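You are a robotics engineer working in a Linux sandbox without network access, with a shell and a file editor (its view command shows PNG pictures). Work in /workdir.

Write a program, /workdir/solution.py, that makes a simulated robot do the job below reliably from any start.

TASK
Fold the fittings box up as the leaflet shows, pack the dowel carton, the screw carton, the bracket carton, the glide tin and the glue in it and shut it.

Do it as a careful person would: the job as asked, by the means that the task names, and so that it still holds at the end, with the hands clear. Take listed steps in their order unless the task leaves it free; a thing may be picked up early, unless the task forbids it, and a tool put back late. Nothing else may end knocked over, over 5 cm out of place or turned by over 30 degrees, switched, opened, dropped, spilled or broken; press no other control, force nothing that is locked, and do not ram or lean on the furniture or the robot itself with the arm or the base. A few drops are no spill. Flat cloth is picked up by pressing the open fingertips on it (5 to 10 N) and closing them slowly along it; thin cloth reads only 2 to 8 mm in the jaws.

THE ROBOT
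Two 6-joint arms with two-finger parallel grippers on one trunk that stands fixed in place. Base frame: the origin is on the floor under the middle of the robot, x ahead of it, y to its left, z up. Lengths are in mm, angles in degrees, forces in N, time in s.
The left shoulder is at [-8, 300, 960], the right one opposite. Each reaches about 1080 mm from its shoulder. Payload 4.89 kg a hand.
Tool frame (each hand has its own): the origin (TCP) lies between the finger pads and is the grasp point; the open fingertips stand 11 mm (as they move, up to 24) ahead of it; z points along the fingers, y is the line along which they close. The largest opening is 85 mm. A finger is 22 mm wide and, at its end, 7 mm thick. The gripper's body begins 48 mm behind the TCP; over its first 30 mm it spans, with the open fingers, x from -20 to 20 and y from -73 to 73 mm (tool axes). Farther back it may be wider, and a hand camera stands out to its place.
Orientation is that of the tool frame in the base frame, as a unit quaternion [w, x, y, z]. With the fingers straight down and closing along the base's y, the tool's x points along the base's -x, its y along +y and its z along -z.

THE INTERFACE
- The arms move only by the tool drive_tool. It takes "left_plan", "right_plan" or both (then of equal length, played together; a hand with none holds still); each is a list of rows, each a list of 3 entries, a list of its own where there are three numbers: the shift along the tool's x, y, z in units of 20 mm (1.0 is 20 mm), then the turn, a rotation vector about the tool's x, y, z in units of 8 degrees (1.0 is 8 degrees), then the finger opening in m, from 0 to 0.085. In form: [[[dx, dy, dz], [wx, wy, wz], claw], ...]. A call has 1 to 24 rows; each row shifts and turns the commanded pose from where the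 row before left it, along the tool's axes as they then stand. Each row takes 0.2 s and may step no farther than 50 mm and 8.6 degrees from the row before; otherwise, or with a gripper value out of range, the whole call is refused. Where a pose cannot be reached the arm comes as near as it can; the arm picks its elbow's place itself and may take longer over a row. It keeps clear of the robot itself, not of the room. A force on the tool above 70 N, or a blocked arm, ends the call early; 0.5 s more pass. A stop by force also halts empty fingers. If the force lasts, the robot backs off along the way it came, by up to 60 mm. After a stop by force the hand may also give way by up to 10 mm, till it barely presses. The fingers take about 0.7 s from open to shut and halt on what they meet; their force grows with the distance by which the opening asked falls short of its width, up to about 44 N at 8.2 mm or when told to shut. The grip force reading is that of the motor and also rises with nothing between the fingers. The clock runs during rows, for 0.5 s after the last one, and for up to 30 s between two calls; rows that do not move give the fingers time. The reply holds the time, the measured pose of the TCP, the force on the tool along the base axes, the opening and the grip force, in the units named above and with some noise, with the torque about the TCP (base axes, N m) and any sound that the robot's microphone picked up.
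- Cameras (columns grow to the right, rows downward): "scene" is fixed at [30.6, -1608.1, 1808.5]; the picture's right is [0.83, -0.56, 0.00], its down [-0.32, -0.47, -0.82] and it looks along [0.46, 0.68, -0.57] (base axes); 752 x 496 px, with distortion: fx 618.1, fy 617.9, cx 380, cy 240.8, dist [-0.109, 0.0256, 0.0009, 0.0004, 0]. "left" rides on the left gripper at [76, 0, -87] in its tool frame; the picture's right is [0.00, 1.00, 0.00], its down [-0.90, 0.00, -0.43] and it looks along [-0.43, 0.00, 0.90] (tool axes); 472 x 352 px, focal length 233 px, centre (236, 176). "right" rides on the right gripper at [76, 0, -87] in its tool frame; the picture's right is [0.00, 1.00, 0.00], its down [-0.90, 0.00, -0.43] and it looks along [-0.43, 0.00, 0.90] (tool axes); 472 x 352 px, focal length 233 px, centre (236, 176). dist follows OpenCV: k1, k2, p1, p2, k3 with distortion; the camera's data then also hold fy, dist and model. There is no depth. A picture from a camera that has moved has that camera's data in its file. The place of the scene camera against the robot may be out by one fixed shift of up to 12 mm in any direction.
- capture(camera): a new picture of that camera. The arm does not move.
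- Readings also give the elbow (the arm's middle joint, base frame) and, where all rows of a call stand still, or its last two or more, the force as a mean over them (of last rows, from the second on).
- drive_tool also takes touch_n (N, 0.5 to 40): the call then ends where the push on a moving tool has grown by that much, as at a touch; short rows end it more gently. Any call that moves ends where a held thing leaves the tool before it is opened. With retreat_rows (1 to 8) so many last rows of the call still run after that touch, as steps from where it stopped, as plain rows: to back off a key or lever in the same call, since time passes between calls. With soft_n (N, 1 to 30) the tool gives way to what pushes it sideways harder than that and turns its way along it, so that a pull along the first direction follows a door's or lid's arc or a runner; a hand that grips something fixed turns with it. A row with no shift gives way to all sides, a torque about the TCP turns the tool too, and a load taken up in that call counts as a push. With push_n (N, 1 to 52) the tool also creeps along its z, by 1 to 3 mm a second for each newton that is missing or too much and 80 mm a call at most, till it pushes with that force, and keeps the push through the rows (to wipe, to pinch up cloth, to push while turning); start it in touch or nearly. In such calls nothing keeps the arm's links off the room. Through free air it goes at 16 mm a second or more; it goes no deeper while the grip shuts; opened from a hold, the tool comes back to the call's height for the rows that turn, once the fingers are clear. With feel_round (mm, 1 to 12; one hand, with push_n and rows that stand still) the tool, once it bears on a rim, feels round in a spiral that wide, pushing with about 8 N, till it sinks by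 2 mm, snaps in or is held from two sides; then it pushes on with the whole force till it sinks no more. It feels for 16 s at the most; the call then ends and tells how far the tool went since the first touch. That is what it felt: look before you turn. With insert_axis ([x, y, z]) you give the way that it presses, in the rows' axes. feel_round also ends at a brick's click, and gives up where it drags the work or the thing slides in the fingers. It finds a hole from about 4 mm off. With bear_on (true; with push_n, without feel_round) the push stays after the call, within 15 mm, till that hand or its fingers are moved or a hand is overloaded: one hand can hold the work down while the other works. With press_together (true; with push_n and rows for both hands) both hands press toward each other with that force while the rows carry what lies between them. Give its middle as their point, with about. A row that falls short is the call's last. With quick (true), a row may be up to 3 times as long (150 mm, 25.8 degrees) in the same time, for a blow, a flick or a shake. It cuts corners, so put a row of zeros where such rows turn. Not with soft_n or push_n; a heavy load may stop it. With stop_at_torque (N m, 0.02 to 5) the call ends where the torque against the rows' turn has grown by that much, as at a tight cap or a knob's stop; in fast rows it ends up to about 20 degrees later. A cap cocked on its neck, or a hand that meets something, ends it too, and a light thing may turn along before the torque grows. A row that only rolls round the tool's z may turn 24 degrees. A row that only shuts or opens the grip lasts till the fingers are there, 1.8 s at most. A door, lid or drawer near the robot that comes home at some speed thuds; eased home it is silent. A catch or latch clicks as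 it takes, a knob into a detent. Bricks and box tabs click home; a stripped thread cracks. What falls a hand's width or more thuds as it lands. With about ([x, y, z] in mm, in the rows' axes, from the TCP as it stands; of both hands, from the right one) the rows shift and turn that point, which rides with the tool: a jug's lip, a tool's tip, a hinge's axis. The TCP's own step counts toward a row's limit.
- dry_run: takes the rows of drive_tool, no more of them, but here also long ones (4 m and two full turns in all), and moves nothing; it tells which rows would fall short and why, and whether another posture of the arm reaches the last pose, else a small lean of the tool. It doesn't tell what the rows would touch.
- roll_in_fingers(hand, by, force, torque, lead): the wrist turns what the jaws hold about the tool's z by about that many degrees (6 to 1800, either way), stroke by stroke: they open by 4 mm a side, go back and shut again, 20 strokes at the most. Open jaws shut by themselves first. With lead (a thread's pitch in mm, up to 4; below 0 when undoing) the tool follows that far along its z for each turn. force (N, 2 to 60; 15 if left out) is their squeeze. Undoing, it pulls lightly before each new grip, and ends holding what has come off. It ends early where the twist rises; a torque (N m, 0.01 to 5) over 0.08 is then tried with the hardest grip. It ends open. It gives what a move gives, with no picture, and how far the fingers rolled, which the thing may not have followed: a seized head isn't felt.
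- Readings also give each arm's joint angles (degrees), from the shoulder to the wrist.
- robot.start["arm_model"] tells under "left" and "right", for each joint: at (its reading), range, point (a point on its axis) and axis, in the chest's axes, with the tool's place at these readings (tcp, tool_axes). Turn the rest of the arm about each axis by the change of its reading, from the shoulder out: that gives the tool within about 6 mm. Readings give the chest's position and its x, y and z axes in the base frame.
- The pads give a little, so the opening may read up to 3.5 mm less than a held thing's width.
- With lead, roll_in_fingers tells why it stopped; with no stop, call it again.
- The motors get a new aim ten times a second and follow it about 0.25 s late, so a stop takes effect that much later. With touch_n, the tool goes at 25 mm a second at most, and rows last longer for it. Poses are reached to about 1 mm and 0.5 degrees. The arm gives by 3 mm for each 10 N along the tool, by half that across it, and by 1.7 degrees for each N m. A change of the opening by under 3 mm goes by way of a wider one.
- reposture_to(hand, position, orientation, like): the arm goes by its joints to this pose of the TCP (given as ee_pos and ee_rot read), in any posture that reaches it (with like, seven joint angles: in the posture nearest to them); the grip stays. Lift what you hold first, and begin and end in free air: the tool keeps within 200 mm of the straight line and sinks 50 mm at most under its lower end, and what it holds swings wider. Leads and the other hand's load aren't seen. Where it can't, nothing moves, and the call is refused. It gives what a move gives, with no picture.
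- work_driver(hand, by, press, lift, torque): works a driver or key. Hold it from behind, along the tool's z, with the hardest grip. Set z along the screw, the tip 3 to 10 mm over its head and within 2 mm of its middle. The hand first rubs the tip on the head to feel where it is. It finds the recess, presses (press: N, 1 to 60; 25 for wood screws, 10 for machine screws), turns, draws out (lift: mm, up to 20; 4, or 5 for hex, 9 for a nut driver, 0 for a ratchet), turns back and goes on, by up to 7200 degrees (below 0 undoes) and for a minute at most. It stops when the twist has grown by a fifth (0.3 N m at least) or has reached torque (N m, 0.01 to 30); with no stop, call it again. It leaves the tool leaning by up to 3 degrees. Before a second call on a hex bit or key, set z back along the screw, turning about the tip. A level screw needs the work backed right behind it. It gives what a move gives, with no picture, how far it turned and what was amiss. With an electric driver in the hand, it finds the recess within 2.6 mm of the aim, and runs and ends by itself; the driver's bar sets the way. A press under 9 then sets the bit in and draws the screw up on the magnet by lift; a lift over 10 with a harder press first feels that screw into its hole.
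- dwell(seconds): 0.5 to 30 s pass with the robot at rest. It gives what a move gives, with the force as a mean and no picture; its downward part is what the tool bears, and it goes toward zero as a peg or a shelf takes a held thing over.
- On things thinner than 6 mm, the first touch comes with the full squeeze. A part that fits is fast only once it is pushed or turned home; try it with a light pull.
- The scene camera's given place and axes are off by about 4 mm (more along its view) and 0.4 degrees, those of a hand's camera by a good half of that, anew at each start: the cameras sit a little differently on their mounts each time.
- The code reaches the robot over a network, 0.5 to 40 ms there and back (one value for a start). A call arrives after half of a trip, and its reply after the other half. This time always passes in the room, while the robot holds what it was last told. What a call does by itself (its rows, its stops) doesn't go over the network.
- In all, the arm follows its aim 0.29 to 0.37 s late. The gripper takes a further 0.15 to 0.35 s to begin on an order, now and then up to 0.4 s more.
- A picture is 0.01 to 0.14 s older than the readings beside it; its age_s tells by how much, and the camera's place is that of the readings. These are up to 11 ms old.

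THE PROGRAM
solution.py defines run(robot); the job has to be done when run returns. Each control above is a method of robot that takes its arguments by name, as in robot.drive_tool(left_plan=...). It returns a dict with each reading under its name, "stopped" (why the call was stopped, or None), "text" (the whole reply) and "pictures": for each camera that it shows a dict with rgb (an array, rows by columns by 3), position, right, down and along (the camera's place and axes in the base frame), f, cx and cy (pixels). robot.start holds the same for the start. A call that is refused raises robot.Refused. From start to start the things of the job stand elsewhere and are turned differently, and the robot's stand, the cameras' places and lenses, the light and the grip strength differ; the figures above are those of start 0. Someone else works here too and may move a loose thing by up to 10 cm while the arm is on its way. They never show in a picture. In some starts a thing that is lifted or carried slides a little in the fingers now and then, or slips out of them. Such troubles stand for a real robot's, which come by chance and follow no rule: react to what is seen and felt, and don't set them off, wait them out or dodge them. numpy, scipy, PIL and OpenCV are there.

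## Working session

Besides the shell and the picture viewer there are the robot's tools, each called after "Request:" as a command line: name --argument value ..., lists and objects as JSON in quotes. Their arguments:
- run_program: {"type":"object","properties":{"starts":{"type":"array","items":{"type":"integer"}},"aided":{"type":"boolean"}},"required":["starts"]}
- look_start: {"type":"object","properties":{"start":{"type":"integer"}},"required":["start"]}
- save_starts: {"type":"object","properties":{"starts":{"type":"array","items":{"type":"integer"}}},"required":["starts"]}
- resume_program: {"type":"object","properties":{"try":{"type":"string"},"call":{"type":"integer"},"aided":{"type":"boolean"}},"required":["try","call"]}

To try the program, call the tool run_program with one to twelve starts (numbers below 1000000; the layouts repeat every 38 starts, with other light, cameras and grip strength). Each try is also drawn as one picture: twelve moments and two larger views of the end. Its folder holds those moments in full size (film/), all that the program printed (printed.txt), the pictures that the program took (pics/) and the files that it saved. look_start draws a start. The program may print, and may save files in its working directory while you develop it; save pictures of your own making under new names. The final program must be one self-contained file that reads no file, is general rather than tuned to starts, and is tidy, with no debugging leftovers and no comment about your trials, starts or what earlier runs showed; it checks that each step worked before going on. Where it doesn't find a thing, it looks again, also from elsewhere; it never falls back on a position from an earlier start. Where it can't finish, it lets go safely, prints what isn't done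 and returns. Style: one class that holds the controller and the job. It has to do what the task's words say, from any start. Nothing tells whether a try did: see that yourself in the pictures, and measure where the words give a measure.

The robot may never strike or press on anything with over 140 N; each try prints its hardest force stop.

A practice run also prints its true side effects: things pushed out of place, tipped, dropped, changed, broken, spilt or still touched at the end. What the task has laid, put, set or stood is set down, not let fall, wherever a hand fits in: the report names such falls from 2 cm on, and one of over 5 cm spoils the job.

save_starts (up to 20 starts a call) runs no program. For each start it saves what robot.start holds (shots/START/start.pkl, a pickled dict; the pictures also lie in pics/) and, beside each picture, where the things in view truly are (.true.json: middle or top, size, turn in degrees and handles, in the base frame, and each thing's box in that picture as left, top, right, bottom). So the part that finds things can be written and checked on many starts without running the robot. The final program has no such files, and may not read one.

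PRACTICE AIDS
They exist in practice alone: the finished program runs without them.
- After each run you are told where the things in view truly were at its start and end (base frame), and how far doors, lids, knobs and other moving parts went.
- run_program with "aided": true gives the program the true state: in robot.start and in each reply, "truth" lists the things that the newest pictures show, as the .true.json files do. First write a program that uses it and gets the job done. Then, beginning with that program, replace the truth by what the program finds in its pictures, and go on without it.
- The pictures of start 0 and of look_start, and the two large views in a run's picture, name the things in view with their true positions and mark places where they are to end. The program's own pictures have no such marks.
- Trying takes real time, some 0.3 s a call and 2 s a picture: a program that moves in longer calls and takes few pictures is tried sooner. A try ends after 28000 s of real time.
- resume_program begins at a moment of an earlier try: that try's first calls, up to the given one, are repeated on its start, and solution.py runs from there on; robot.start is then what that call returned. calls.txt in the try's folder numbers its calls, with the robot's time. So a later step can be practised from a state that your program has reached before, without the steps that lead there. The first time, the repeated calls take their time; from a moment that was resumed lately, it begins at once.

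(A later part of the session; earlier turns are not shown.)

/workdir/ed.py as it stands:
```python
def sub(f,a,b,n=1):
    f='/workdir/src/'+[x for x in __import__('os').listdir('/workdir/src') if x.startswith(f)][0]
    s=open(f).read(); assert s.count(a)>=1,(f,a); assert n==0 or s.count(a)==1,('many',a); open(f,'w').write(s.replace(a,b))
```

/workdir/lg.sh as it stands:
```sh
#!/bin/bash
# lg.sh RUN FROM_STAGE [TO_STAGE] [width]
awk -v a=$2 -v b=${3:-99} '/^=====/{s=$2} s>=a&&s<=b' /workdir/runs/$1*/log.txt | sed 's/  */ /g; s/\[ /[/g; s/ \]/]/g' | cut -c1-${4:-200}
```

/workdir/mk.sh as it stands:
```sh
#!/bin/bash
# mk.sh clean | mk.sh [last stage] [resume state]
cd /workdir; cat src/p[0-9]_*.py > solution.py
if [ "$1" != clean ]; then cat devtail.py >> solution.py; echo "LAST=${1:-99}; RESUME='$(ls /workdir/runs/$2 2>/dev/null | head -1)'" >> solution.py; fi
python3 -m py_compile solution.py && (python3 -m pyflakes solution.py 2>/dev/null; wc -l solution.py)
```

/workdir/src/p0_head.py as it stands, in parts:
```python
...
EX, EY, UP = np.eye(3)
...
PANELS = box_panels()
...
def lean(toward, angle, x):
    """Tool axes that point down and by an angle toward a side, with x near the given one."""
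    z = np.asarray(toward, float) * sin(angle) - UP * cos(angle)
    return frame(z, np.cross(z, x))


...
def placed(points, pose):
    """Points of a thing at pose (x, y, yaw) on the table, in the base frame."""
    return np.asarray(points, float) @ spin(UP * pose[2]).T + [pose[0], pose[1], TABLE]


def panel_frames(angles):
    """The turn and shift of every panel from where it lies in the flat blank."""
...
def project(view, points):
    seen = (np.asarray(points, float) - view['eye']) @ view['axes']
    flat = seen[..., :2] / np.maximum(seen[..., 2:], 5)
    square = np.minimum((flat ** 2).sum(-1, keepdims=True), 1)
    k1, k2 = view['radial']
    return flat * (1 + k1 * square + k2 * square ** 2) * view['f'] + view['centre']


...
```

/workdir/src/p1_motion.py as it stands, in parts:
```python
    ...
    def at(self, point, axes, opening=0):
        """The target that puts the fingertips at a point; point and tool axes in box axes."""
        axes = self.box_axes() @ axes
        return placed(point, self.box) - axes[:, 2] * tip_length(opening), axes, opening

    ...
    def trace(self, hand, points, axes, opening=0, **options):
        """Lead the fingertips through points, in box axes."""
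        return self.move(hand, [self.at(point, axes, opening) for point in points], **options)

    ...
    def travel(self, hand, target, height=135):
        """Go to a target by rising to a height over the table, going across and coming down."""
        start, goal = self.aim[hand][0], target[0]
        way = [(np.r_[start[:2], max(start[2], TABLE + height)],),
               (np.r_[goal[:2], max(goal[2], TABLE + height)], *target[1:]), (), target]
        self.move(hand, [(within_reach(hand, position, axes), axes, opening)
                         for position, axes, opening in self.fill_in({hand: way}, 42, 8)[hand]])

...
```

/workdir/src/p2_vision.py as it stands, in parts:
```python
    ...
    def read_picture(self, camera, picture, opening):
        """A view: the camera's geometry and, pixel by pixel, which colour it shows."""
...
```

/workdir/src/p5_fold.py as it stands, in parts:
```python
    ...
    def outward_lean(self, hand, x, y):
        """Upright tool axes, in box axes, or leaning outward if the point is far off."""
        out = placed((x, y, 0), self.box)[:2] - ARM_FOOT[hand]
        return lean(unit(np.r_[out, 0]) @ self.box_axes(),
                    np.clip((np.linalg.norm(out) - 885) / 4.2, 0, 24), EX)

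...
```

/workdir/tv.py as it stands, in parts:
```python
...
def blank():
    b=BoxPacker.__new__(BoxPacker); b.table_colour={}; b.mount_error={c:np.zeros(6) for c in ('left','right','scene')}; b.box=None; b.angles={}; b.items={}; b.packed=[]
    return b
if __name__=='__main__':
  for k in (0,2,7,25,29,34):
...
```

```bash
cd /workdir && ./lg.sh 046 7 7 190 | sed 's/Rbe[0-9]* Lbe[0-9]* //; s/fold_front\///' | sed -n '1,48p'; grep -n "lock\|def hem\|def roll" dev.py | head
```

```text
===== 7 raise and lock the front wall call 196
197 384s hold_down R[1.3 34.3 59.7] F[0.6 0.4 -0.2] w0.0 | 754 -159 181 Rs76 Ls76 Rfe72 Lfe76 
198 385s hold_down R[1.5 35. 12.1] F[-0.5 -0.3 0.6] w0.0 | 754 -159 181 Rs76 Ls76 Rfe72 Lfe76 
199 386s hold_down R[-0.5 35.3 13.4] F[0.5 -0.1 0.] w0.0 | 754 -159 181 Rs76 Ls76 Rfe72 Lfe76 
200 388s hold_down R[-1. 35.4 6.7] F[-0.5 0.4 0.8] w0.0 | 754 -159 181 Rs76 Ls76 Rfe72 Lfe76 TOUCH
201 389s hold_down/bear_down R[-1.1 35.3 6.] F[13.4 -0.2 43.9] w0.0 | 754 -159 181 Rs76 Ls76 Rfe72 Lfe76 
202 391s hold_down/bear_down R[-1. 35.3 6.] F[1.2 0.1 44.7] w0.0 | 754 -159 181 Rs76 Ls76 Rfe72 Lfe76 
203 395s raise_front_wall L[1.1 -175.7 45.] F[0.4 -0. 0.1] w60.5 | 754 -159 181 Rs76 Ls76 Rfe72 
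204 396s raise_front_wall/skim L[0.5 -176. 10.2] F[-0.8 -0.7 0.2] w60.5 | 754 -159 181 Ls76 Rfe72 Lfe76 
205 397s raise_front_wall/skim L[-0.1 -174. 8.5] F[0.2 -0.5 0.2] w60.5 | 754 -159 181 Ls76 Rfe72 Lfe76 
206 398s raise_front_wall/skim L[0.3 -173.4 3.7] F[0.6 0.8 1.3] w60.5 | 754 -159 181 Ls76 Rfe72 Lfe76 TOUCH
207 399s raise_front_wall/skim L[0.2 -173.4 3.7] F[0.4 0.2 -0.1] w60.5 | 754 -159 181 Ls76 Rfe72 Lfe76 
208 400s raise_front_wall L[-0.4 -166.1 3.9] F[1. -0.7 0.8] w60.7 | 754 -159 181 Ls76 Rfe72 Lfe76 TOUCH
209 401s raise_front_wall L[-0.4 -165.4 3.5] F[-0.4 -7.4 0.3] w61.7 | 754 -159 181 Ls76 Rfe72 Lfe76 
210 405s raise_front_wall L[-0.1 -144.4 45.8] F[0.2 -10.5 6.7] w62.3 | 754 -159 181 Ls76 Rfe72 Lfe76 wt33 iw20 
211 407s raise_front_wall L[0.4 -171.8 5.9] F[0.9 -0. 0.4] w60.5 | 754 -159 181 Ls76 Rfe72 Lfe76 wt12 iw6 
212 410s raise_front_wall L[0.1 -140.3 36.3] F[-1.3 -5.5 2.3] w61.7 | 754 -159 181 Ls76 Rfe72 Lfe76 fw3 wt36 iw20 
213 412s raise_front_wall L[0.7 -154.5 35.2] F[-1.6 3.1 0.] w3.0 | 754 -159 181 Ls76 Rfe72 Lfe76 fw12 wt34 iw18 
214 415s raise_front_wall L[0.7 -87.4 79.2] F[-4.3 -3.9 -11.] w3.0 | 754 -159 181 Ls75 Rfe91 Lfe91 fw90 wt7 
215 418s raise_front_wall L[2. -122.9 112.9] F[0.6 0.3 -0.5] w30.1 | 753 -159 181 Rs74 Ls75 Rfe72 fw44 wt16 iw7 
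216 420s lock_front_wall L[-140.8 -68.4 30.5] F[-0.5 0.8 -0.2] w0.0 | 753 -159 181 Rs74 Ls75 Lfe76 fw44 wt16 iw7 
217 424s lock_front_wall L[-139.9 -69.4 31.1] F[-0.5 0.7 0.6] w0.0 | 752 -158 181 Rs74 Ls81 Lfe77 fw42 wt15 iw7 
218 427s lock_front_wall L[143.5 -69.6 29.4] F[-0.6 0.2 0.5] w0.0 | 752 -158 181 Rs74 Ls81 Rfe72 fw42 wt15 iw7 
219 430s lock_front_wall L[142.9 -69.6 30.2] F[-1.4 -0.5 -0.7] w0.0 | 752 -158 181 Rs81 Ls81 Rfe77 fw41 wt15 iw7 
220 433s lock_front_wall L[-0. -193.6 60.6] F[0.8 -0.3 0.1] w0.0 | 752 -158 181 Rs81 Ls81 Lfe77 fw41 wt15 iw7 
221 438s lock_front_wall L[1.3 -56. 64.8] F[1.9 1.8 10.3] w0.0 | 752 -159 181 Ls77 Rfe115 Lfe115 fw95 wt47 iw21 
222 439s lock_front_wall L[1.3 -56. 64.5] F[0.6 2.5 9.5] w0.0 | 752 -159 181 Ls77 Rfe115 Lfe115 fw95 wt48 iw21 
223 441s lock_front_wall L[0.8 -77.1 62.3] F[-0.4 0.9 7.7] w42.8 | 752 -159 181 Ls77 Rfe115 Lfe115 fw94 wt50 iw21 
224 442s lock_front_wall L[0.8 -72.7 55.8] F[-0.3 5.6 14.4] w44.3 | 752 -159 181 Ls80 Rfe116 Lfe117 fw93 wt55 iw25 
225 444s lock_front_wall L[0.8 -71.3 49.8] F[3.3 -1.6 18.3] w43.4 | 752 -159 181 Ls85 Rfe114 Lfe115 fw92 wt61 iw30 
226 446s lock_front_wall L[0.7 -71.9 49.5] F[7.4 -4.2 35.1] w41.8 | 753 -159 181 Ls85 Rfe114 Lfe115 fw92 wt56 iw39 
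227 447s lock_front_wall L[1.8 -87.2 100.1] F[0.1 0.6 -0.4] w43.2 | 753 -159 181 Rs81 Ls81 Lfe81 fw52 wt31 iw18 
228 449s lift_off R[1.7 34.8 95.5] F[0. 0.1 0.7] w0.0 | 752 -159 181 Rs81 Rfe80 Lfe81 fw52 wt31 iw18 
229 452s look_at_tray/make_way R[22.2 331.4 144.3] F[-0.1 0.3 -0.1] w0.0 | 752 -159 181 Rs81 Ls81 Rfe80 Lfe81 fw52 wt31 iw18 
230 457s look_at_tray/inspect L[41.6 -33.5 295.5] F[0.9 -0.6 -0.3] w0.1 | 752 -159 181 wt31 iw18 
231 LOOK left look_at_tray inspect
 = fit_box n=176 ('side', -1):81 ('side', 1):80 wall top:30 inner wall:20
 = locate True [752.9 -160.1 181.1] err[0.9 -1.1 0.1]
232 461s hold_down R[2.9 34.9 58.4] F[0.8 0.4 0.8] w0.0 | 752 -159 181 Rs81 Ls81 Rfe80 Lfe81 fw52 iw18 
233 463s hold_down R[1.1 35.8 11.3] F[0.5 -0.1 0.8] w0.0 | 752 -159 181 Rs81 Ls81 Rfe80 Lfe81 fw52 iw18 
234 464s hold_down R[-0.6 35.3 13.3] F[0.2 0.1 0.4] w0.0 | 752 -159 181 Rs81 Ls81 Rfe80 Lfe81 fw52 iw18 
235 465s hold_down R[0.5 35.1 6.8] F[0.3 -0.3 1.] w0.0 | 753 -159 181 Rs81 Ls81 Rfe80 Lfe80 fw52 wt31 TOUCH
236 467s hold_down/bear_down R[0.6 35.2 6.] F[13.5 -1.5 43.8] w0.0 | 753 -159 181 Rs81 Ls81 Rfe80 Lfe80 fw52 wt31 
237 468s hold_down/bear_down R[0.6 35.1 6.] F[3.2 -0.1 46.] w0.0 | 753 -159 181 Rs81 Ls81 Rfe80 Lfe80 fw52 wt31 
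238 472s lock_front_wall L[-141.7 -65.3 35.1] F[-0.6 -0.3 0.1] w0.1 | 753 -159 181 Rs81 Ls81 Lfe80 fw52 wt31 iw18 
239 476s lock_front_wall L[-141.3 -68.2 33.9] F[0.5 -1.1 0.3] w0.1 | 748 -158 184 Rs79 Ls81 Lfe79 fw48 wt31 iw18 
240 479s lock_front_wall L[141.6 -70.5 31.8] F[-0.2 -0.6 -0.2] w0.1 | 748 -158 184 Rs79 Ls81 Rfe78 fw48 wt31 iw18 
241 482s lock_front_wall L[143.4 -69.5 31.6] F[0.3 0.2 -1.1] w0.1 | 750 -159 184 Rs81 Ls81 Rfe79 fw48 wt31 iw18 
```

View /workdir/runs/046_start10/film.png

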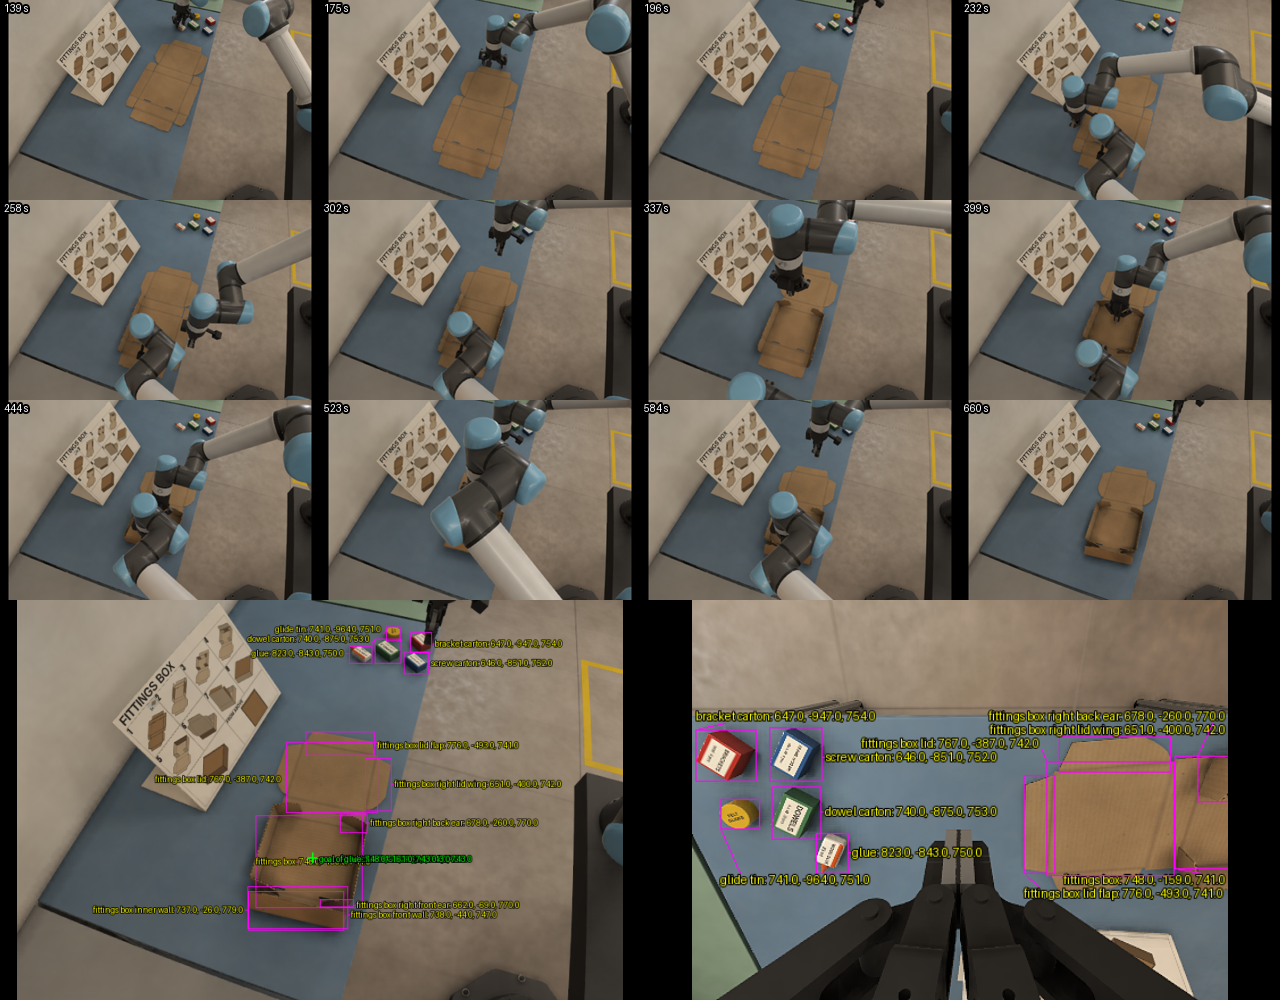

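```bash
cd /workdir && grep -n "def " dev.py | head -50; for r in 023 024 025; do echo == $r; grep -n "fw" runs/$r*/printed.txt | cut -c1-200 | tail -32; done | head -90
```

```text
8:def panel(n,ang):
16:    def truebox(s):
30:    def grasp_frame(s,h,p,dirs):
35:    def move_item(s,it,to,yaw=None,z=0):
50:    def P(s,h,t,R,c=0):
52:    def tipb(s,h):
54:    def Fb(s,h): return s.B.T@s.F(h)
55:    def run(s,h,pts,R,c=0,**kw): return s.path(h,[s.P(h,t,R,c) for t in pts],**kw)
56:    def rise(s,h,z=110):
58:    def holdb(s,h,x,y,R,n=45):
61:    def press(s,h,n):
66:    def edge(s,h,o,n=13):
74:    def raise_(s,h,p0,o,L,R,a1,half=11,shift=(0,0,0)):
88:    def lift(s,h,p0,o,L,R,top=28,half=11,n=13):
101:    def sweep(s,h,p0,o,L,R,a0,a1,half=11):
109:    def ear(s,h,sx,sy,R,side=68,a1=155,r=38,a0=-20,dwell=0):
119:def lean(d,t,x):
122:def sheet(run,names=None,out='/workdir/v/a.png',cols=3,gain=1.5,last=None,scale=1):
132:def pt(n,p,**a):
136:    def check(b,h):
139:    def both(b,a,c,**kw):
146:    def V(b,bw,lid,x2,s=135,n=0,tilt=20,w=85):
151:    def N(b,bw,lid,x,s=130,tilt=25):
155:    def safe(b,h,way,**kw):
== 023
37:291s down: L tip[  -0.3 -171.2    6.5] F[-0.  -0.2 -0.2] e[-0.3  2.  -0.1] | 762 -155 -178 t0 Rs=76 Ls=75 Rfe=74 Lfe=76 Rbe=74 Lbe=73 fw=0 wt=14 iw=2
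38:293s swept: L tip[  -0.4 -140.3   37.1] F[-0.1 -7.   1.8] e[-0.4 -1.2  1.3] | 762 -155 -178 t0 Rs=76 Ls=75 Rfe=74 Lfe=76 Rbe=74 Lbe=73 fw=1 wt=42 iw=15
39:295s grip: L tip[   0.6 -154.9   36.1] F[-0.3  4.4  0.3] e[0.5 2.4 0.1] | 762 -155 -178 t0 Rs=76 Ls=75 Rfe=74 Lfe=76 Rbe=74 Lbe=73 fw=11 wt=39 iw=14
41:299s up: L tip[  0.9 -86.6  84.8] F[  2.   -4.3 -10. ] e[ 0.7 -1.  -1.7] | 762 -155 -178 t1 Rs=75 Ls=74 Rfe=89 Lfe=89 Rbe=74 Lbe=73 fw=89 wt=10 iw=-2 bw=2
42:302s off: L tip[   0.1 -124.4  114.4] F[-0.1 -0.3 -0.2] e[ 0.1  0.6 -0.6] | 762 -155 -178 t0 Rs=75 Ls=74 Rfe=74 Lfe=76 Rbe=74 Lbe=73 fw=44 wt=19 iw=4
43:306s side: L tip[-130.3  -68.7  109.8] F[ 1.3 -0.3 -1. ] e[-0.3  1.3 -0.2] | 762 -155 -178 t0 Rs=75 Ls=81 Rfe=74 Lfe=77 Rbe=73 Lbe=73 fw=42 wt=19 iw=4
44:311s side: L tip[129.8 -69.4 108.9] F[ 0.1 -0.  -0.6] e[-0.3  0.5 -1.1] | 762 -155 -178 t0 Rs=82 Ls=81 Rfe=77 Lfe=77 Rbe=73 Lbe=73 fw=41 wt=19 iw=3
45:316s (-140, 36, 40, 42)42.4: L tip[   0.7 -124.1   49.4] F[ 0.4 -2.1  1.8] e[ 0.6 -0.2 -0.2] | 762 -155 -178 t0 Rs=77 Ls=77 Rfe=85 Lfe=85 Rbe=73 Lbe=73 fw=74 wt=21 iw=4
46:317s (-120, 36, 40, 42)42.4: L tip[   0.4 -102.6   50.2] F[ 0.3 -2.   0.8] e[0.2 1.3 0.6] | 762 -155 -178 t0 Rs=77 Ls=77 Rfe=95 Lfe=95 Rbe=73 Lbe=73 fw=92 wt=22 iw=4
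47:318s (-105, 36, 40, 42)43.9: L tip[ -0.6 -88.2  52.2] F[ 2.4 -3.4  3.5] e[-0.8  0.8  2.4] | 762 -155 -178 t0 Rs=77 Ls=77 Rfe=108 Lfe=106 Rbe=73 Lbe=73 fw=94 wt=30 iw=5
48:320s (-94, 36, 40, 42)45.0: L tip[ -0.6 -77.5  52.2] F[-0.1 -2.3  3.6] e[-0.7  0.6  2.3] | 762 -155 -178 t0 Rs=77 Ls=76 Rfe=108 Lfe=106 Rbe=73 Lbe=73 fw=94 wt=31 iw=6
49:321s (-94, 36, 30, 42)45.6: L tip[ -0.6 -75.7  50.1] F[ 1.4 -2.4  5.9] e[-0.6  0.3  3.1] | 762 -155 -178 t0 Rs=77 Ls=76 Rfe=108 Lfe=106 Rbe=73 Lbe=73 fw=94 wt=37 iw=9
50:323s (-94, 36, 20, 42)46.9: L tip[ -0.5 -73.7  46.4] F[-1.2 -1.2  5. ] e[-0.6  0.6  2.4] | 762 -155 -178 t0 Rs=77 Ls=76 Rfe=104 Lfe=103 Rbe=73 Lbe=73 fw=93 wt=38 iw=10
51:325s (-94, 36, 10, 42)45.3: L tip[ -0.3 -73.7  42.5] F[ 0.2 -4.2  4.7] e[-0.3 -0.2  2.4] | 762 -155 -178 t0 Rs=77 Ls=76 Rfe=110 Lfe=108 Rbe=73 Lbe=73 fw=94 wt=40 iw=11
52:327s (-94, 34, 0, 40)44.0: L tip[ -0.4 -74.5  39.8] F[-0.7 -5.2  9.6] e[-0.4 -0.5  5.2] | 762 -155 -178 t0 Rs=77 Ls=77 Rfe=109 Lfe=108 Rbe=73 Lbe=73 fw=94 wt=46 iw=16
53:328s (-94, 24, 0, 36)44.5: L tip[ -0.9 -74.3  37.9] F[ 3.1 -1.8 23.7] e[-0.8  1.9 12.8] | 762 -156 -178 t0 Rs=77 Ls=77 Rfe=109 Lfe=109 Rbe=73 Lbe=73 fw=94 wt=47 iw=17
54:329s (-94, 18, 0, 28)46.8: L tip[ -0.9 -77.3  31.3] F[ 4.1 -0.6 20.3] e[-0.8  2.7 11.1] | 762 -156 -178 t0 Rs=79 Ls=79 Rfe=103 Lfe=103 Rbe=73 Lbe=73 fw=88 wt=54 iw=24
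55:330s (-94, 18, 0, 20)46.8: L tip[ -0.8 -81.   30.5] F[ 2.   0.1 18.8] e[-0.7  3.   9.9] | 762 -156 -178 t0 Rs=79 Ls=79 Rfe=98 Lfe=98 Rbe=73 Lbe=73 fw=84 wt=54 iw=28
56:332s (-94, 18, 0, 14)46.8: L tip[ -0.6 -84.1  30.1] F[ 2.9  0.2 17.1] e[-0.5  2.8  9.3] | 762 -156 -178 t0 Rs=79 Ls=79 Rfe=93 Lfe=94 Rbe=73 Lbe=73 fw=80 wt=54 iw=32
57:333s (-92, 18, 0, 6)46.8: L tip[ -0.7 -86.4  29.5] F[ 1.1 -1.  15.5] e[-0.6  2.6  8.8] | 762 -156 -178 t0 Rs=80 Ls=80 Rfe=90 Lfe=90 Rbe=73 Lbe=73 fw=78 wt=54 iw=35
60:336s off: L tip[  0.5 -80.1  96.9] F[-1.2 -0.5 -0.1] e[ 0.4 -0.3 -3.3] | 762 -156 -178 t0 Rs=81 Ls=81 Rfe=83 Lfe=83 Rbe=73 Lbe=73 fw=62 wt=30 iw=15
== 024
2:317s (-140, 64, 30, 0)0.0: L tip[   0.3 -139.2   65. ] F[ 0.2 -1.   0.4] e[0.2 0.8 1. ] | 762 -155 -178 t0 Rs=79 Rfe=79 Lfe=79 Rbe=73 Lbe=73 fw=53 wt=19 iw=3
3:319s (-100, 66, 20, 0)0.0: L tip[   0.  -101.    67.4] F[-0.7 -1.4  2. ] e[-0.  -1.1  1.4] | 762 -155 -178 t0 Rs=77 Rfe=87 Lfe=87 Rbe=73 Lbe=73 fw=81 wt=23 iw=4
4:321s (-80, 70, 10, 0)0.0: L tip[  0.  -80.9  72.2] F[-1.  -1.8  0.2] e[ 0.1 -0.8  2.3] | 762 -155 -178 t0 Rs=77 Rfe=97 Lfe=97 Rbe=73 Lbe=73 fw=92 wt=28 iw=6
5:323s (-58, 72, 0, 0)0.0: L tip[ -0.8 -58.5  74.6] F[-0.4 -3.3  2.2] e[-0.7 -0.4  2.6] | 762 -155 -178 t0 Rs=77 Rfe=110 Lfe=110 Rbe=73 Lbe=73 fw=94 wt=42 iw=12
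6:324s (-58, 59, 0, 0)0.0: L tip[ -0.4 -55.1  64.9] F[0.9 1.5 7.2] e[-0.3  2.8  5.9] | 762 -155 -178 t0 Rs=79 Rfe=111 Lfe=111 Rbe=73 Lbe=73 fw=94 wt=54 iw=16
7:326s (-100, 59, 0, 42)42.6: L tip[ -0.6 -78.1  64.6] F[ 0.6 -0.5  5.6] e[-0.5  0.8  5.5] | 762 -155 -178 t0 Rs=80 Rfe=110 Lfe=110 Rbe=73 Lbe=73 fw=93 wt=55 iw=15
8:327s (-98, 48, 0, 42)43.5: L tip[ -0.5 -73.9  56.6] F[ 0.9  2.3 13.4] e[-0.5  2.8  8.4] | 762 -155 -178 t0 Rs=82 Rfe=112 Lfe=112 Rbe=73 Lbe=73 fw=92 wt=59 iw=23
9:329s (-94, 40, 0, 40)41.2: L tip[ -0.5 -71.9  50. ] F[ 1.6  0.3 15.6] e[-0.4  1.9  9.8] | 762 -155 -178 t0 Rs=87 Rfe=108 Lfe=109 Rbe=73 Lbe=73 fw=91 wt=68 iw=26
11:332s (-94, 30, 0, 38)38.7: L tip[ -0.  -74.1  29.8] F[-1.3  0.   4. ] e[-0.1  1.1 -0.2] | 762 -155 -178 t0 Rs=89 Rfe=90 Lfe=91 Rbe=73 Lbe=73 fw=89 wt=86 iw=42
12:334s (-94, 22, 0, 34)34.0: L tip[  0.3 -76.8  21.3] F[-1.3  2.   3. ] e[ 0.2  0.2 -0.7] | 762 -155 -178 t0 Rs=90 Rfe=90 Lfe=90 Rbe=73 Lbe=73 fw=89 wt=96 iw=43
13:335s (-94, 18, 0, 28)29.0: L tip[  0.7 -78.7  17.7] F[-0.2  2.   3.2] e[ 0.6  1.3 -0.4] | 762 -155 -178 t0 Rs=90 Rfe=90 Lfe=90 Rbe=73 Lbe=73 fw=89 wt=97 iw=52
14:336s (-94, 18, 0, 20)22.0: L tip[  0.8 -82.4  17. ] F[-1.8  3.1  1.7] e[ 0.7  1.5 -1. ] | 762 -155 -178 t0 Rs=90 Rfe=90 Lfe=90 Rbe=73 Lbe=73 fw=89 wt=96 iw=63
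15:338s (-94, 18, 0, 14)18.8: L tip[  0.6 -83.7  17.2] F[0.5 4.7 1.1] e[ 0.6  3.1 -0.9] | 762 -155 -178 t0 Rs=90 Rfe=90 Lfe=90 Rbe=73 Lbe=73 fw=89 wt=86 iw=78
16:339s (-92, 18, 0, 6)14.2: L tip[  0.6 -86.1  18.1] F[-0.8  6.5  3.1] e[0.5 2.7 0.2] | 762 -155 -178 t0 Rs=88 Rfe=90 Lfe=90 Rbe=73 Lbe=73 fw=89 wt=74 iw=98
17:341s off: L tip[  0.2 -77.9  98.3] F[0.6 0.3 0.6] e[ 0.1  2.2 -1.7] | 762 -155 -178 t0 Rs=82 Ls=81 Lfe=81 Rbe=73 Lbe=73 fw=52 wt=54 iw=49
== 025
2:338s (-94, 8, 0, 24)24.8 g2: L tip[ -0.1 -81.5   9.6] F[1.  3.4 4.9] e[-0.1  0.5  1.5] | 762 -155 -178 t0 Rs=90 Ls=90 Rbe=73 Lbe=73 fw=89 wt=96 iw=63
3:340s (-93, 6, 0, 16)19.3 g16: L tip[  0.1 -83.9  10. ] F[0.  1.9 8.4] e[0.  0.9 3.9] | 762 -155 -178 t0 Rs=89 Ls=89 Rbe=73 Lbe=73 fw=89 wt=81 iw=86
5:343s (-92, 6, 0, 10)10.5 g1: L tip[  0.1 -87.9   5.1] F[-0.6 -1.7 -1. ] e[ 0.1 -0.8 -0.9] | 762 -155 -178 t0 Rs=89 Ls=89 Rbe=73 Lbe=73 fw=90 wt=80 iw=99
6:345s (-90, 6, 0, 5)8.9 g19: L tip[ -0.  -88.3   5.6] F[-0.7 -3.   0.2] e[-0.  -0.8 -0.3] | 762 -155 -178 t0 Rs=89 Ls=89 Rbe=73 Lbe=73 fw=90 wt=81 iw=100 heard: click, click
7:346s (-88, 6, 0, 0)8.9 g36: L tip[ -0.1 -88.3   5.6] F[-1.2 -2.3  0.4] e[-0.  -0.3 -0.1] | 762 -155 -178 t0 Rs=89 Ls=89 Rbe=73 Lbe=73 fw=90 wt=81 iw=100
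8:348s (-92, 6, 0, 0)8.9 g36: L tip[  0.  -88.4   5.6] F[-5.   8.4 -0.1] e[ 0.2  3.5 -0.1] | 762 -155 -178 t0 Rs=89 Ls=89 Rbe=73 Lbe=73 fw=90 wt=81 iw=100
9:349s (-88, 6, 0, 0)8.9 g36: L tip[  0.1 -88.5   5.6] F[-4.3  1.5 -0.4] e[ 0.3 -0.5 -0.1] | 762 -155 -178 t0 Rs=89 Ls=89 Rbe=73 Lbe=73 fw=90 wt=81 iw=100
34:351s off: L tip[  1.3 -87.7  99.2] F[0.2 0.1 0.5] e[ 1.2 -0.6 -0.8] | 762 -155 -178 t0 Rs=89 Ls=89 Rbe=73 Lbe=73 fw=90 wt=81 iw=98
```

```bash
cd /workdir && python3 - <<'E'
from ed import sub
sub('p5',"self.outward_lean('right', 1.7 * x, 0), 142, 8)","self.outward_lean('right', 1.7 * x, 0), 168, 8)")
sub('p5',"{('side', -1): 81, ('side', 1): 81}","{('side', -1): 95, ('side', 1): 95}")
sub('p5',"lean(EY, 0, EX), 84, -20, 145)","lean(EY, 0, EX), 92, -20, 145)")
sub('p5',"130 * name[1], -125), 80, -20, 145)","130 * name[1], -125), 90, -20, 145)")
sub('p5',"self.angles.update({('side', s): 77 for s in (1, -1)})","self.angles.update({('side', s): 90 for s in (1, -1)})")
sub('p5','''        for s in (-1, 1):
            outside, pressing = (142 * s, -70, 32), (114 * s, -70, 32)
            axes = self.outward_lean(hand, *outside[:2])
            self.travel(hand, self.at(outside, axes), 135)
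            self.trace(hand, [pressing] * 9 + [outside], axes, step=10)
''','')
E
./mk.sh 7 '045*/state4.pkl'
```

```text
1647 solution.py
```

Request:
resume_program --try "045_start10" --call 104 --aided true

```text
start 10: the program ran to its end; ended at 620 s after 189 calls; force stops 0; side effects: none; picture: runs/047_start10/film.png
truly, at the start (base frame, mm): fittings box middle [769.0, -367.0, 741.0], turned 175.0 degrees; dowel carton middle [642.0, -113.0, 753.0], turned 96.0 degrees; fittings box inside top [769.0, -368.0, 743.0], turned 175.0 degrees; screw carton middle [662.0, -17.0, 752.0], turned 71.0 degrees; bracket carton middle [939.0, -176.0, 754.0], turned 30.0 degrees; glide tin middle [781.0, -107.0, 751.0], turned 172.0 degrees; glue middle [837.0, -16.0, 750.0], turned -42.0 degrees; fittings box right side middle [642.0, -356.0, 741.0], turned to 0.0 degrees (shut 90.0, open 0.0); fittings box right back ear middle [632.0, -471.0, 741.0], turned to 0.0 degrees (shut 90.0, open 0.0); fittings box right front ear middle [653.0, -238.0, 741.0], turned to -0.0 degrees (shut 90.0, open 0.0); fittings box right lid wing middle [632.0, -587.0, 741.0], turned to 0.0 degrees (shut 90.0, open 0.0); fittings box back wall middle [758.0, -483.0, 741.0], turned to -0.0 degrees (shut 90.0, open 0.0); fittings box front wall middle [779.0, -250.0, 741.0], turned to -0.0 degrees (shut 90.0, open 0.0); fittings box wall top middle [781.0, -222.0, 741.0], turned to -0.0 degrees (shut 90.0, open 0.0); fittings box inner wall middle [784.0, -194.0, 741.0], turned to -0.0 degrees (shut 90.0, open 0.0); fittings box lid middle [749.0, -594.0, 741.0], turned to 0.0 degrees (shut 90.0, open 0.0)
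truly, at the end (base frame, mm): fittings box middle [738.0, -191.0, 741.0], turned -169.0 degrees; dowel carton middle [740.0, -875.0, 753.0], turned -33.0 degrees; fittings box inside top [739.0, -193.0, 743.0], turned -169.0 degrees; screw carton middle [646.0, -851.0, 752.0], turned -37.0 degrees; bracket carton middle [647.0, -947.0, 754.0], turned -41.0 degrees; glide tin middle [741.0, -964.0, 751.0], turned 105.0 degrees; glue middle [823.0, -843.0, 750.0], turned -29.0 degrees; fittings box right lid wing middle [669.0, -441.0, 742.0], turned to 0.4 degrees (shut 90.0, open 0.0); fittings box lid flap middle [803.0, -520.0, 742.0], turned to 0.0 degrees (shut 90.0, open 0.0); fittings box lid middle [782.0, -415.0, 742.0], turned to -0.2 degrees (shut 90.0, open 0.0); fittings box right back ear middle [648.0, -326.0, 764.0], turned to -16.4 degrees (shut 90.0, open 0.0); fittings box inner wall middle [718.0, -86.0, 807.0], turned to 23.2 degrees (shut 90.0, open 0.0); fittings box wall top middle [715.0, -71.0, 784.0], turned to 51.9 degrees (shut 90.0, open 0.0); fittings box right front ear middle [596.0, -104.0, 762.0], turned to -33.5 degrees (shut 90.0, open 0.0); fittings box front wall middle [718.0, -86.0, 761.0], turned to 50.8 degrees (shut 90.0, open 0.0)
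truly, parts that move: fittings box right side turns from 90 (shut) to 0 (open) degrees: 0 at the start, 0 to 159.8 on the way, 76.3 at the end; fittings box right back ear turns from 90 (shut) to 0 (open) degrees: 0 at the start, -75.1 to 0.1 on the way, -16.4 at the end; fittings box right front ear turns from 90 (shut) to 0 (open) degrees: -0 at the start, -75.1 to -0 on the way, -33.5 at the end; fittings box right lid wing turns from 90 (shut) to 0 (open) degrees: 0 at the start, 0 to 0.5 on the way, 0.4 at the end; fittings box back wall turns from 90 (shut) to 0 (open) degrees: -0 at the start, -0 to 1.5 on the way, 0.2 at the end; fittings box front wall turns from 90 (shut) to 0 (open) degrees: -0 at the start, -0.1 to 94.5 on the way, 50.8 at the end; fittings box wall top turns from 90 (shut) to 0 (open) degrees: -0 at the start, -0 to 91.6 on the way, 51.9 at the end; fittings box inner wall turns from 90 (shut) to 0 (open) degrees: -0 at the start, -2.3 to 39.5 on the way, 23.2 at the end
[4:105@210s] [5:154@304s] [6:172@344s] [7:204@421s] Stopped: the front wall would not lock.
Not done: raise and lock the front wall; crease the flap and the wings; raise the back wall; turn the box; pack the fittings; shut the box.
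```

```bash
cd /workdir; ./lg.sh 047 4 7 170 | grep -v "hold_down\|skim\|meet_edge" | sed 's/fold_front\///; s/fold_panels\///; s/work\///' | head -90
```

```text
===== 4 raise the sides call 105
112 224s raise_panel R[-168.2 -20.3 42.7] F[-0.3 -0.8 -0.2] w0.0 | 753 -158 181 
120 233s raise_panel R[-155. -20.7 25.6] F[-10.4 -2. 0.9] w0.0 | 753 -158 180 Ls30 
121 234s raise_panel R[-168.5 -20. 14.3] F[-0.2 0.2 0.2] w0.0 | 753 -158 180 Ls10 
122 236s raise_panel R[-168. 24.3 2.3] F[0.9 -0.2 -0.5] w0.0 | 753 -158 180 Ls10 
125 243s raise_panel R[-76.2 25.3 23.9] F[-4.4 0.6 18.9] w0.0 | 753 -158 180 Ls150 Lfe-37 Lbe-37 
126 252s raise_panel L[0.4 -55.1 4.2] F[1.6 -0. 43.8] w0.0 R[-73.1 25.3 18.2] F[-0.4 0.1 9.9] w0.0 | 753 -158 180 Ls158 Lfe-71 Lbe-71 
127 255s raise_panel R[-156.3 25.2 100.9] F[0. 1.1 -0.7] w0.0 | 753 -158 180 Ls94 Lfe-39 Lbe-39 
128 258s raise_panel R[167.1 -19.8 41.7] F[0.1 0.2 0.] w0.0 | 753 -158 180 Ls94 Lfe-39 
135 266s raise_panel R[153.4 -20.5 25.5] F[0.5 -0.7 0.4] w0.0 | 753 -158 180 Rs2 Ls94 Lfe-39 
136 267s raise_panel R[169. -19.5 14.3] F[0.1 -0.4 -0.4] w0.0 | 753 -158 180 Rs2 Ls94 Lfe-39 
143 276s raise_panel R[156. -19.6 24.3] F[10.5 0.9 -0.1] w0.0 | 753 -158 180 Rs31 Ls94 Lfe-39 
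144 277s raise_panel R[168.3 -19.9 13.5] F[0.3 -0.4 0.] w0.0 | 753 -158 180 Rs10 Ls94 Lfe-39 
145 278s raise_panel R[167.7 24.7 2.6] F[0.6 -0.4 0.] w0.0 | 753 -158 180 Rs10 Ls94 Lfe-39 
148 285s raise_panel R[74.1 24.4 17.1] F[8.4 2.2 12.9] w0.0 | 754 -158 181 Rs159 Ls94 Rfe-69 Lfe-39 Rbe-69 
149 294s raise_panel L[-0.7 -55.7 4.] F[0.6 0.1 43.9] w0.0 R[73.4 24.3 16.3] F[6.4 0.7 10.5] w0.0 | 754 -158 181 Rs160 Ls94 Rfe-75 Lfe-39 Rbe-75 
150 297s raise_panel R[156.2 26. 100.4] F[0.4 -0.1 -0.9] w0.0 | 754 -158 181 Rs95 Ls94 Rfe-42 Lfe-39 Rbe-42 
151 298s lift_off L[3.2 -57.3 86.8] F[0.6 0.1 -0.3] w0.0 | 754 -158 181 Rs95 Ls94 Rfe-42 Lfe-39 Rbe-42 
152 302s look_at_tray/make_way R[18.7 330.2 145.6] F[0.3 0.5 -1.6] w0.0 | 754 -158 181 Rs95 Ls94 Rfe-42 Lfe-39 
153 304s look_at_tray/inspect L[39.6 -33.2 296.4] F[-0.2 -0.3 -0.3] w0.0 | 754 -158 181 Rs95 Rfe-42 Rbe-42 Lbe-39 
154 LOOK left look_at_tray inspect
 = fit_box n=88 
 = locate True [754.2 -158.1 180.3] err[0.2 -0.1 -0.7]
 = measure_angle ('side', -1) 95.0
 = measure_angle ('side', 1) 95.0
===== 5 turn the back ears in call 154
161 316s bend_ear R[127.9 118.1 74.7] F[0.1 -0. 0.2] w0.0 | 754 -158 181 Rs95 Ls94 Rfe-42 Lfe-39 Rbe-42 
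162 317s bend_ear R[126.3 122.2 45.2] F[15.7 9.6 57.9] w0.0 | 754 -158 181 Rs82 Ls94 Rfe-42 Lfe-39 Rbe-25 
163 322s bend_ear R[66.1 66.6 23.5] F[-2.9 2.5 7.9] w0.0 | 754 -158 181 Rs155 Ls94 Rfe-61 Lfe-39 Rbe-58 
164 324s bend_ear R[68. 108.9 85.7] F[-0.3 -0.7 -0.4] w0.0 | 753 -165 182 Rs95 Ls94 Rfe-42 Lfe-39 Rbe-16 
165 327s bend_ear R[-126.5 117.4 75.3] F[-0. -0.6 -0.2] w0.0 | 753 -165 182 Rs95 Ls94 Rfe-42 Lfe-39 Lbe-39 
166 328s bend_ear R[-131. 118.5 45.2] F[-0.9 3.2 43.3] w0.0 | 753 -165 182 Rs95 Ls81 Rfe-42 Lfe-39 Lbe-32 
167 332s bend_ear R[-64.6 67.1 24.1] F[1.1 3.9 6.9] w0.0 | 753 -164 182 Rs95 Ls154 Rfe-42 Lfe-58 Lbe-56 
168 335s bend_ear R[-65.3 108. 84.5] F[-0.1 0.7 0.6] w0.0 | 755 -168 181 Rs95 Ls94 Rfe-42 Lfe-39 Lbe-16 
169 336s lift_off L[1.8 -57.5 99.3] F[0.3 0.2 -0.4] w0.0 | 755 -168 181 Rs95 Ls94 Rfe-42 Lfe-39 Lbe-16 
170 340s look_at_tray/make_way L[20.1 -328.5 144.6] F[0.7 0.5 0.4] w0.0 | 755 -168 181 Rs95 Ls94 Lfe-39 Rbe-16 Lbe-16 
171 344s look_at_tray/inspect R[1. 0.2 294.8] F[-0.2 -0.7 0.4] w0.0 | 755 -168 181 Rs95 Ls94 Rfe-42 Lfe-39 Rbe-16 Lbe-16 
172 LOOK right look_at_tray inspect
 = fit_box n=81 
 = locate True [755.4 -186.7 180.8] err[0.4 -18.7 -0.2]
 = measure_angle ('back ear', 1) 74.0
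 = measure_angle ('back ear', -1) 74.0
===== 6 turn the front ears in call 172
179 356s bend_ear L[-126.6 -117. 73.9] F[0.4 0.8 -0.5] w0.0 | 755 -168 181 Rs95 Ls94 Lfe-39 Rbe-16 Lbe-16 
180 358s bend_ear L[-126.7 -116.8 19.5] F[-0.4 0. 0.4] w0.0 | 755 -168 181 Rs95 Ls94 Lfe-25 Rbe-16 Lbe-16 
181 362s bend_ear L[-67.9 -65.8 23.4] F[-2.9 -3.8 4.8] w0.0 | 746 -172 186 Rs95 Ls149 Lfe-42 Rbe-16 Lbe-43 
182 365s bend_ear L[-67.1 -106.8 83.1] F[0.6 -0. -0.1] w0.0 | 746 -171 186 Rs95 Ls94 Lfe-13 Rbe-16 Lbe-24 
183 368s bend_ear L[128.6 -117.8 74.8] F[0.7 0.8 -0.7] w0.0 | 746 -171 186 Rs95 Ls94 Rfe-42 Rbe-16 Lbe-24 
184 369s bend_ear L[131. -118.4 45.3] F[15.9 -12.3 53.3] w0.0 | 746 -171 186 Rs79 Ls94 Rfe-26 Rbe-16 Lbe-24 
185 373s bend_ear L[68.4 -64.6 18.3] F[0.5 0.2 0.3] w0.0 | 746 -171 186 Rs77 Ls94 Rfe-21 Rbe-16 Lbe-24 
186 376s bend_ear L[67.6 -107.5 83.8] F[0.1 0.3 -0.8] w0.0 | 746 -171 186 Rs77 Ls94 Rfe-21 Rbe-16 Lbe-24 
187 377s lift_off R[1.8 34.8 106.4] F[0.4 0.1 0.] w0.0 | 746 -171 186 Rs78 Ls94 Rfe-21 Rbe-16 Lbe-24 
188 380s look_at_tray/make_way R[20.7 331.9 144.1] F[0. 0. -0.8] w0.0 | 746 -171 186 Rs78 Ls94 Rfe-21 Lfe-13 
189 386s look_at_tray/inspect L[53.1 -46.9 294.6] F[-0.1 0.7 0.7] w0.0 | 746 -171 186 Rs78 Rfe-21 Rbe-16 Lbe-24 
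190 LOOK left look_at_tray inspect
 = fit_box n=122 ('side', -1):93 ('side', 1):78
 = locate True [746.6 -171. 186.2] err[0.6 0. 0.2]
 = measure_angle ('front ear', -1) 3.0
 = measure_angle ('front ear', 1) 75.0
197 401s bend_ear L[-127.1 -119.1 75.2] F[-0.3 -0.3 0.3] w0.0 | 747 -171 186 Rs78 Ls94 Lfe-13 Rbe-16 Lbe-24 
198 402s bend_ear L[-126.4 -118.4 19.3] F[-0. -0.3 0.] w0.0 | 747 -171 186 Rs78 Ls94 Lfe-13 Rbe-16 Lbe-24 
199 407s bend_ear L[-67.4 -65.6 18.9] F[0.7 -0.3 0.4] w0.0 | 737 -190 191 Rs79 Ls82 Lfe159 Rbe-16 Lbe-24 
200 410s bend_ear L[-67.7 -107.6 82.9] F[-0.3 0.8 0.6] w0.0 | 737 -190 191 Rs79 Ls81 Lfe84 Rbe-16 Lbe-24 
201 411s lift_off R[1.4 33.7 103.9] F[-0.5 0.8 0.3] w0.0 | 737 -190 191 Rs79 Ls81 Lfe84 Rbe-16 Lbe-24 
202 415s look_at_tray/make_way R[20.4 330.9 146.6] F[-0.5 -0.7 0.3] w0.0 | 737 -190 191 Ls81 Rfe-25 Lfe84 
203 421s look_at_tray/inspect L[37.3 -37.8 294.1] F[-0.1 -0.2 -0.2] w0.0 | 737 -190 191 Rs79 Lfe84 Rbe-16 Lbe-24 
204 LOOK left look_at_tray inspect
 = fit_box n=172 ('side', -1):82 ('side', 1):79
 = locate True [737.3 -189.8 190.8] err[0.3 0.2 -0.2]
 = measure_angle ('front ear', -1) 75.0
 = measure_angle ('front ear', 1) 75.0
===== 7 raise and lock the front wall call 204
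211 437s raise_front_wall L[1.1 -172.7 42.1] F[0.1 0.2 0.] w60.3 | 737 -190 191 Rs79 Ls81 Lfe84 Rbe-16 Lbe-24 
216 443s raise_front_wall L[-1.4 -166. 4.1] F[-1.4 -3.2 -0.3] w60.8 | 737 -190 191 Rs79 Ls81 Rfe-25 Lfe84 Rbe-16 TOUCH
217 444s raise_front_wall L[-1.2 -164.9 4.] F[0.7 -10.4 -0.1] w62.1 | 737 -190 191 Rs79 Ls81 Rfe-25 Lfe84 Rbe-16 
218 448s raise_front_wall L[-0.7 -142.8 45.9] F[-1.3 -8.8 5.7] w62.1 | 737 -190 191 Rs79 Ls81 Rfe-25 Lfe84 Rbe-16 wt40 iw16 
219 450s raise_front_wall L[0.7 -171.8 7.3] F[0.1 0.2 -1.] w60.5 | 737 -190 191 Rs79 Ls81 Rfe-25 Lfe84 Rbe-16 wt16 iw2 
220 452s raise_front_wall L[0. -140. 37.7] F[0.2 -5.6 2.4] w61.6 | 737 -190 191 Rs79 Ls81 Rfe-25 Lfe84 Rbe-16 wt43 iw14 
221 454s raise_front_wall L[1.4 -155.1 36.] F[0.1 3.2 0.] w3.2 | 737 -190 191 Rs79 Ls81 Rfe-25 Lfe84 Rbe-16 fw10 wt39 iw14 
222 458s raise_front_wall L[0.9 -86.7 85.2] F[0.1 -4.9 -10.6] w3.2 | 737 -190 191 Rs79 Ls81 Lfe89 Rbe-16 Lbe-24 fw88 wt11 iw-2 
223 461s raise_front_wall L[1.6 -122.1 113.8] F[0.2 0.5 -0.6] w29.9 | 737 -190 191 Rs77 Ls81 Lfe84 Rbe-16 Lbe-24 fw44 wt19 iw4 
224 463s lock_front_wall L[2. -193.9 62.1] F[-0.5 -0.2 0.2] w0.0 | 737 -190 191 Rs77 Ls81 Lfe84 Rbe-16 Lbe-24 fw44 wt19 iw4 
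225 468s lock_front_wall L[1.3 -56.1 61.6] F[-0.8 1. 4.4] w0.0 | 737 -190 191 Rs74 Ls78 Lfe120 Rbe-16 Lbe-24 fw94 wt59 iw14 
226 469s lock_front_wall L[1.3 -56.1 61.5] F[-0.8 0.9 6.5] w0.0 | 737 -190 191 Rs74 Ls79 Lfe120 Rbe-16 Lbe-24 fw94 wt59 iw14 
227 471s lock_front_wall L[1.3 -77.1 62.] F[0.3 1.2 6.4] w42.6 | 737 -190 191 Rs74 Ls80 Lfe117 Rbe-16 Lbe-24 fw94 wt61 iw12 
228 472s lock_front_wall L[1.3 -72.2 57.2] F[1.2 4.1 16.7] w43.9 | 737 -190 191 Rs74 Ls81 Lfe118 Rbe-16 Lbe-24 fw94 wt62 iw17 
229 474s lock_front_wall L[0.8 -72.1 46.] F[2.1 -1.4 10.6] w41.2 | 737 -190 191 Rs75 Ls92 Lfe112 Rbe-16 Lbe-24 fw91 wt83 iw16 
230 476s lock_front_wall L[1.1 -71.9 45.1] F[8.4 -2.9 26.6] w40.8 | 737 -190 191 Rs75 Ls92 Lfe112 Rbe-16 Lbe-24 fw91 wt83 iw18 
231 477s lock_front_wall L[1. -73.2 42.8] F[9.3 -5. 37.2] w37.0 | 737 -190 191 Rs75 Ls92 Lfe109 Rbe-16 Lbe-24 fw91 wt70 iw40 
232 479s lock_front_wall L[1.7 -86.4 99.9] F[-0.1 0.3 0.6] w38.5 | 737 -190 191 Rs76 Ls91 Lfe88 Rbe-16 Lbe-24 fw52 wt45 iw23 
```

```bash
cd /workdir && cat > ov.py <<'E'
"""ov.py RUN n [n ...]: pictures of a run with the model as it was assumed at the next picture"""
from tv import *
def load(run): return pickle.load(open(glob.glob(f'/workdir/runs/{run}*/pics.pkl')[0],'rb'))
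def view_of(P,p):
    b=blank(); c=p['camera']; b.mount_error[c]=p['err']; b.box=p['box']; b.angles=p['angles']
    if p['tc'] is not None: b.table_colour[c]=p['tc']
    return b,b.read_picture(c,p['pic'],p['claw'])
def draw(img,v,pose,angles,col,z):
    F=panel_frames(angles)
    for n,pan in PANELS.items():
        t,s=F[n]; pts=placed(np.c_[np.array(pan[3],float),np.full(len(pan[3]),1.5)]@t.T+s,pose)
        if ((pts-v['eye'])@v['axes'][:,2]).min()>5: cv2.polylines(img,[((project(v,pts)+.5)*z).round().astype(np.int32)],True,col,1)
if __name__=='__main__':
    P=load(sys.argv[1]); out=[]; z=1.3
    for a in sys.argv[2:]:
        raw=a.endswith('r'); i=[k for k,p in enumerate(P) if p['n']==int(a.rstrip('r'))][0]; p=P[i]; b,v=view_of(P,p)
        img=cv2.resize(np.clip(p['pic']['rgb'][...,::-1]*1.4,0,255).astype(np.uint8),None,fx=z,fy=z)
        if b.box is not None and not raw: draw(img,v,P[i+1]['box'] if i+1<len(P) else b.box,b.angles,(0,255,0),z)
        cv2.putText(img,a,(4,16),0,.6,(0,255,255),2); out.append(cv2.resize(img,(613,457)))
    while len(out)%2 and len(out)>1: out.append(out[0]*0)
    cv2.imwrite('/workdir/v/a.png',np.vstack([np.hstack(out[k:k+2]) for k in range(0,len(out),2)]))
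E
python3 ov.py 047 154 172 190 204
```

```text
(no output)
```

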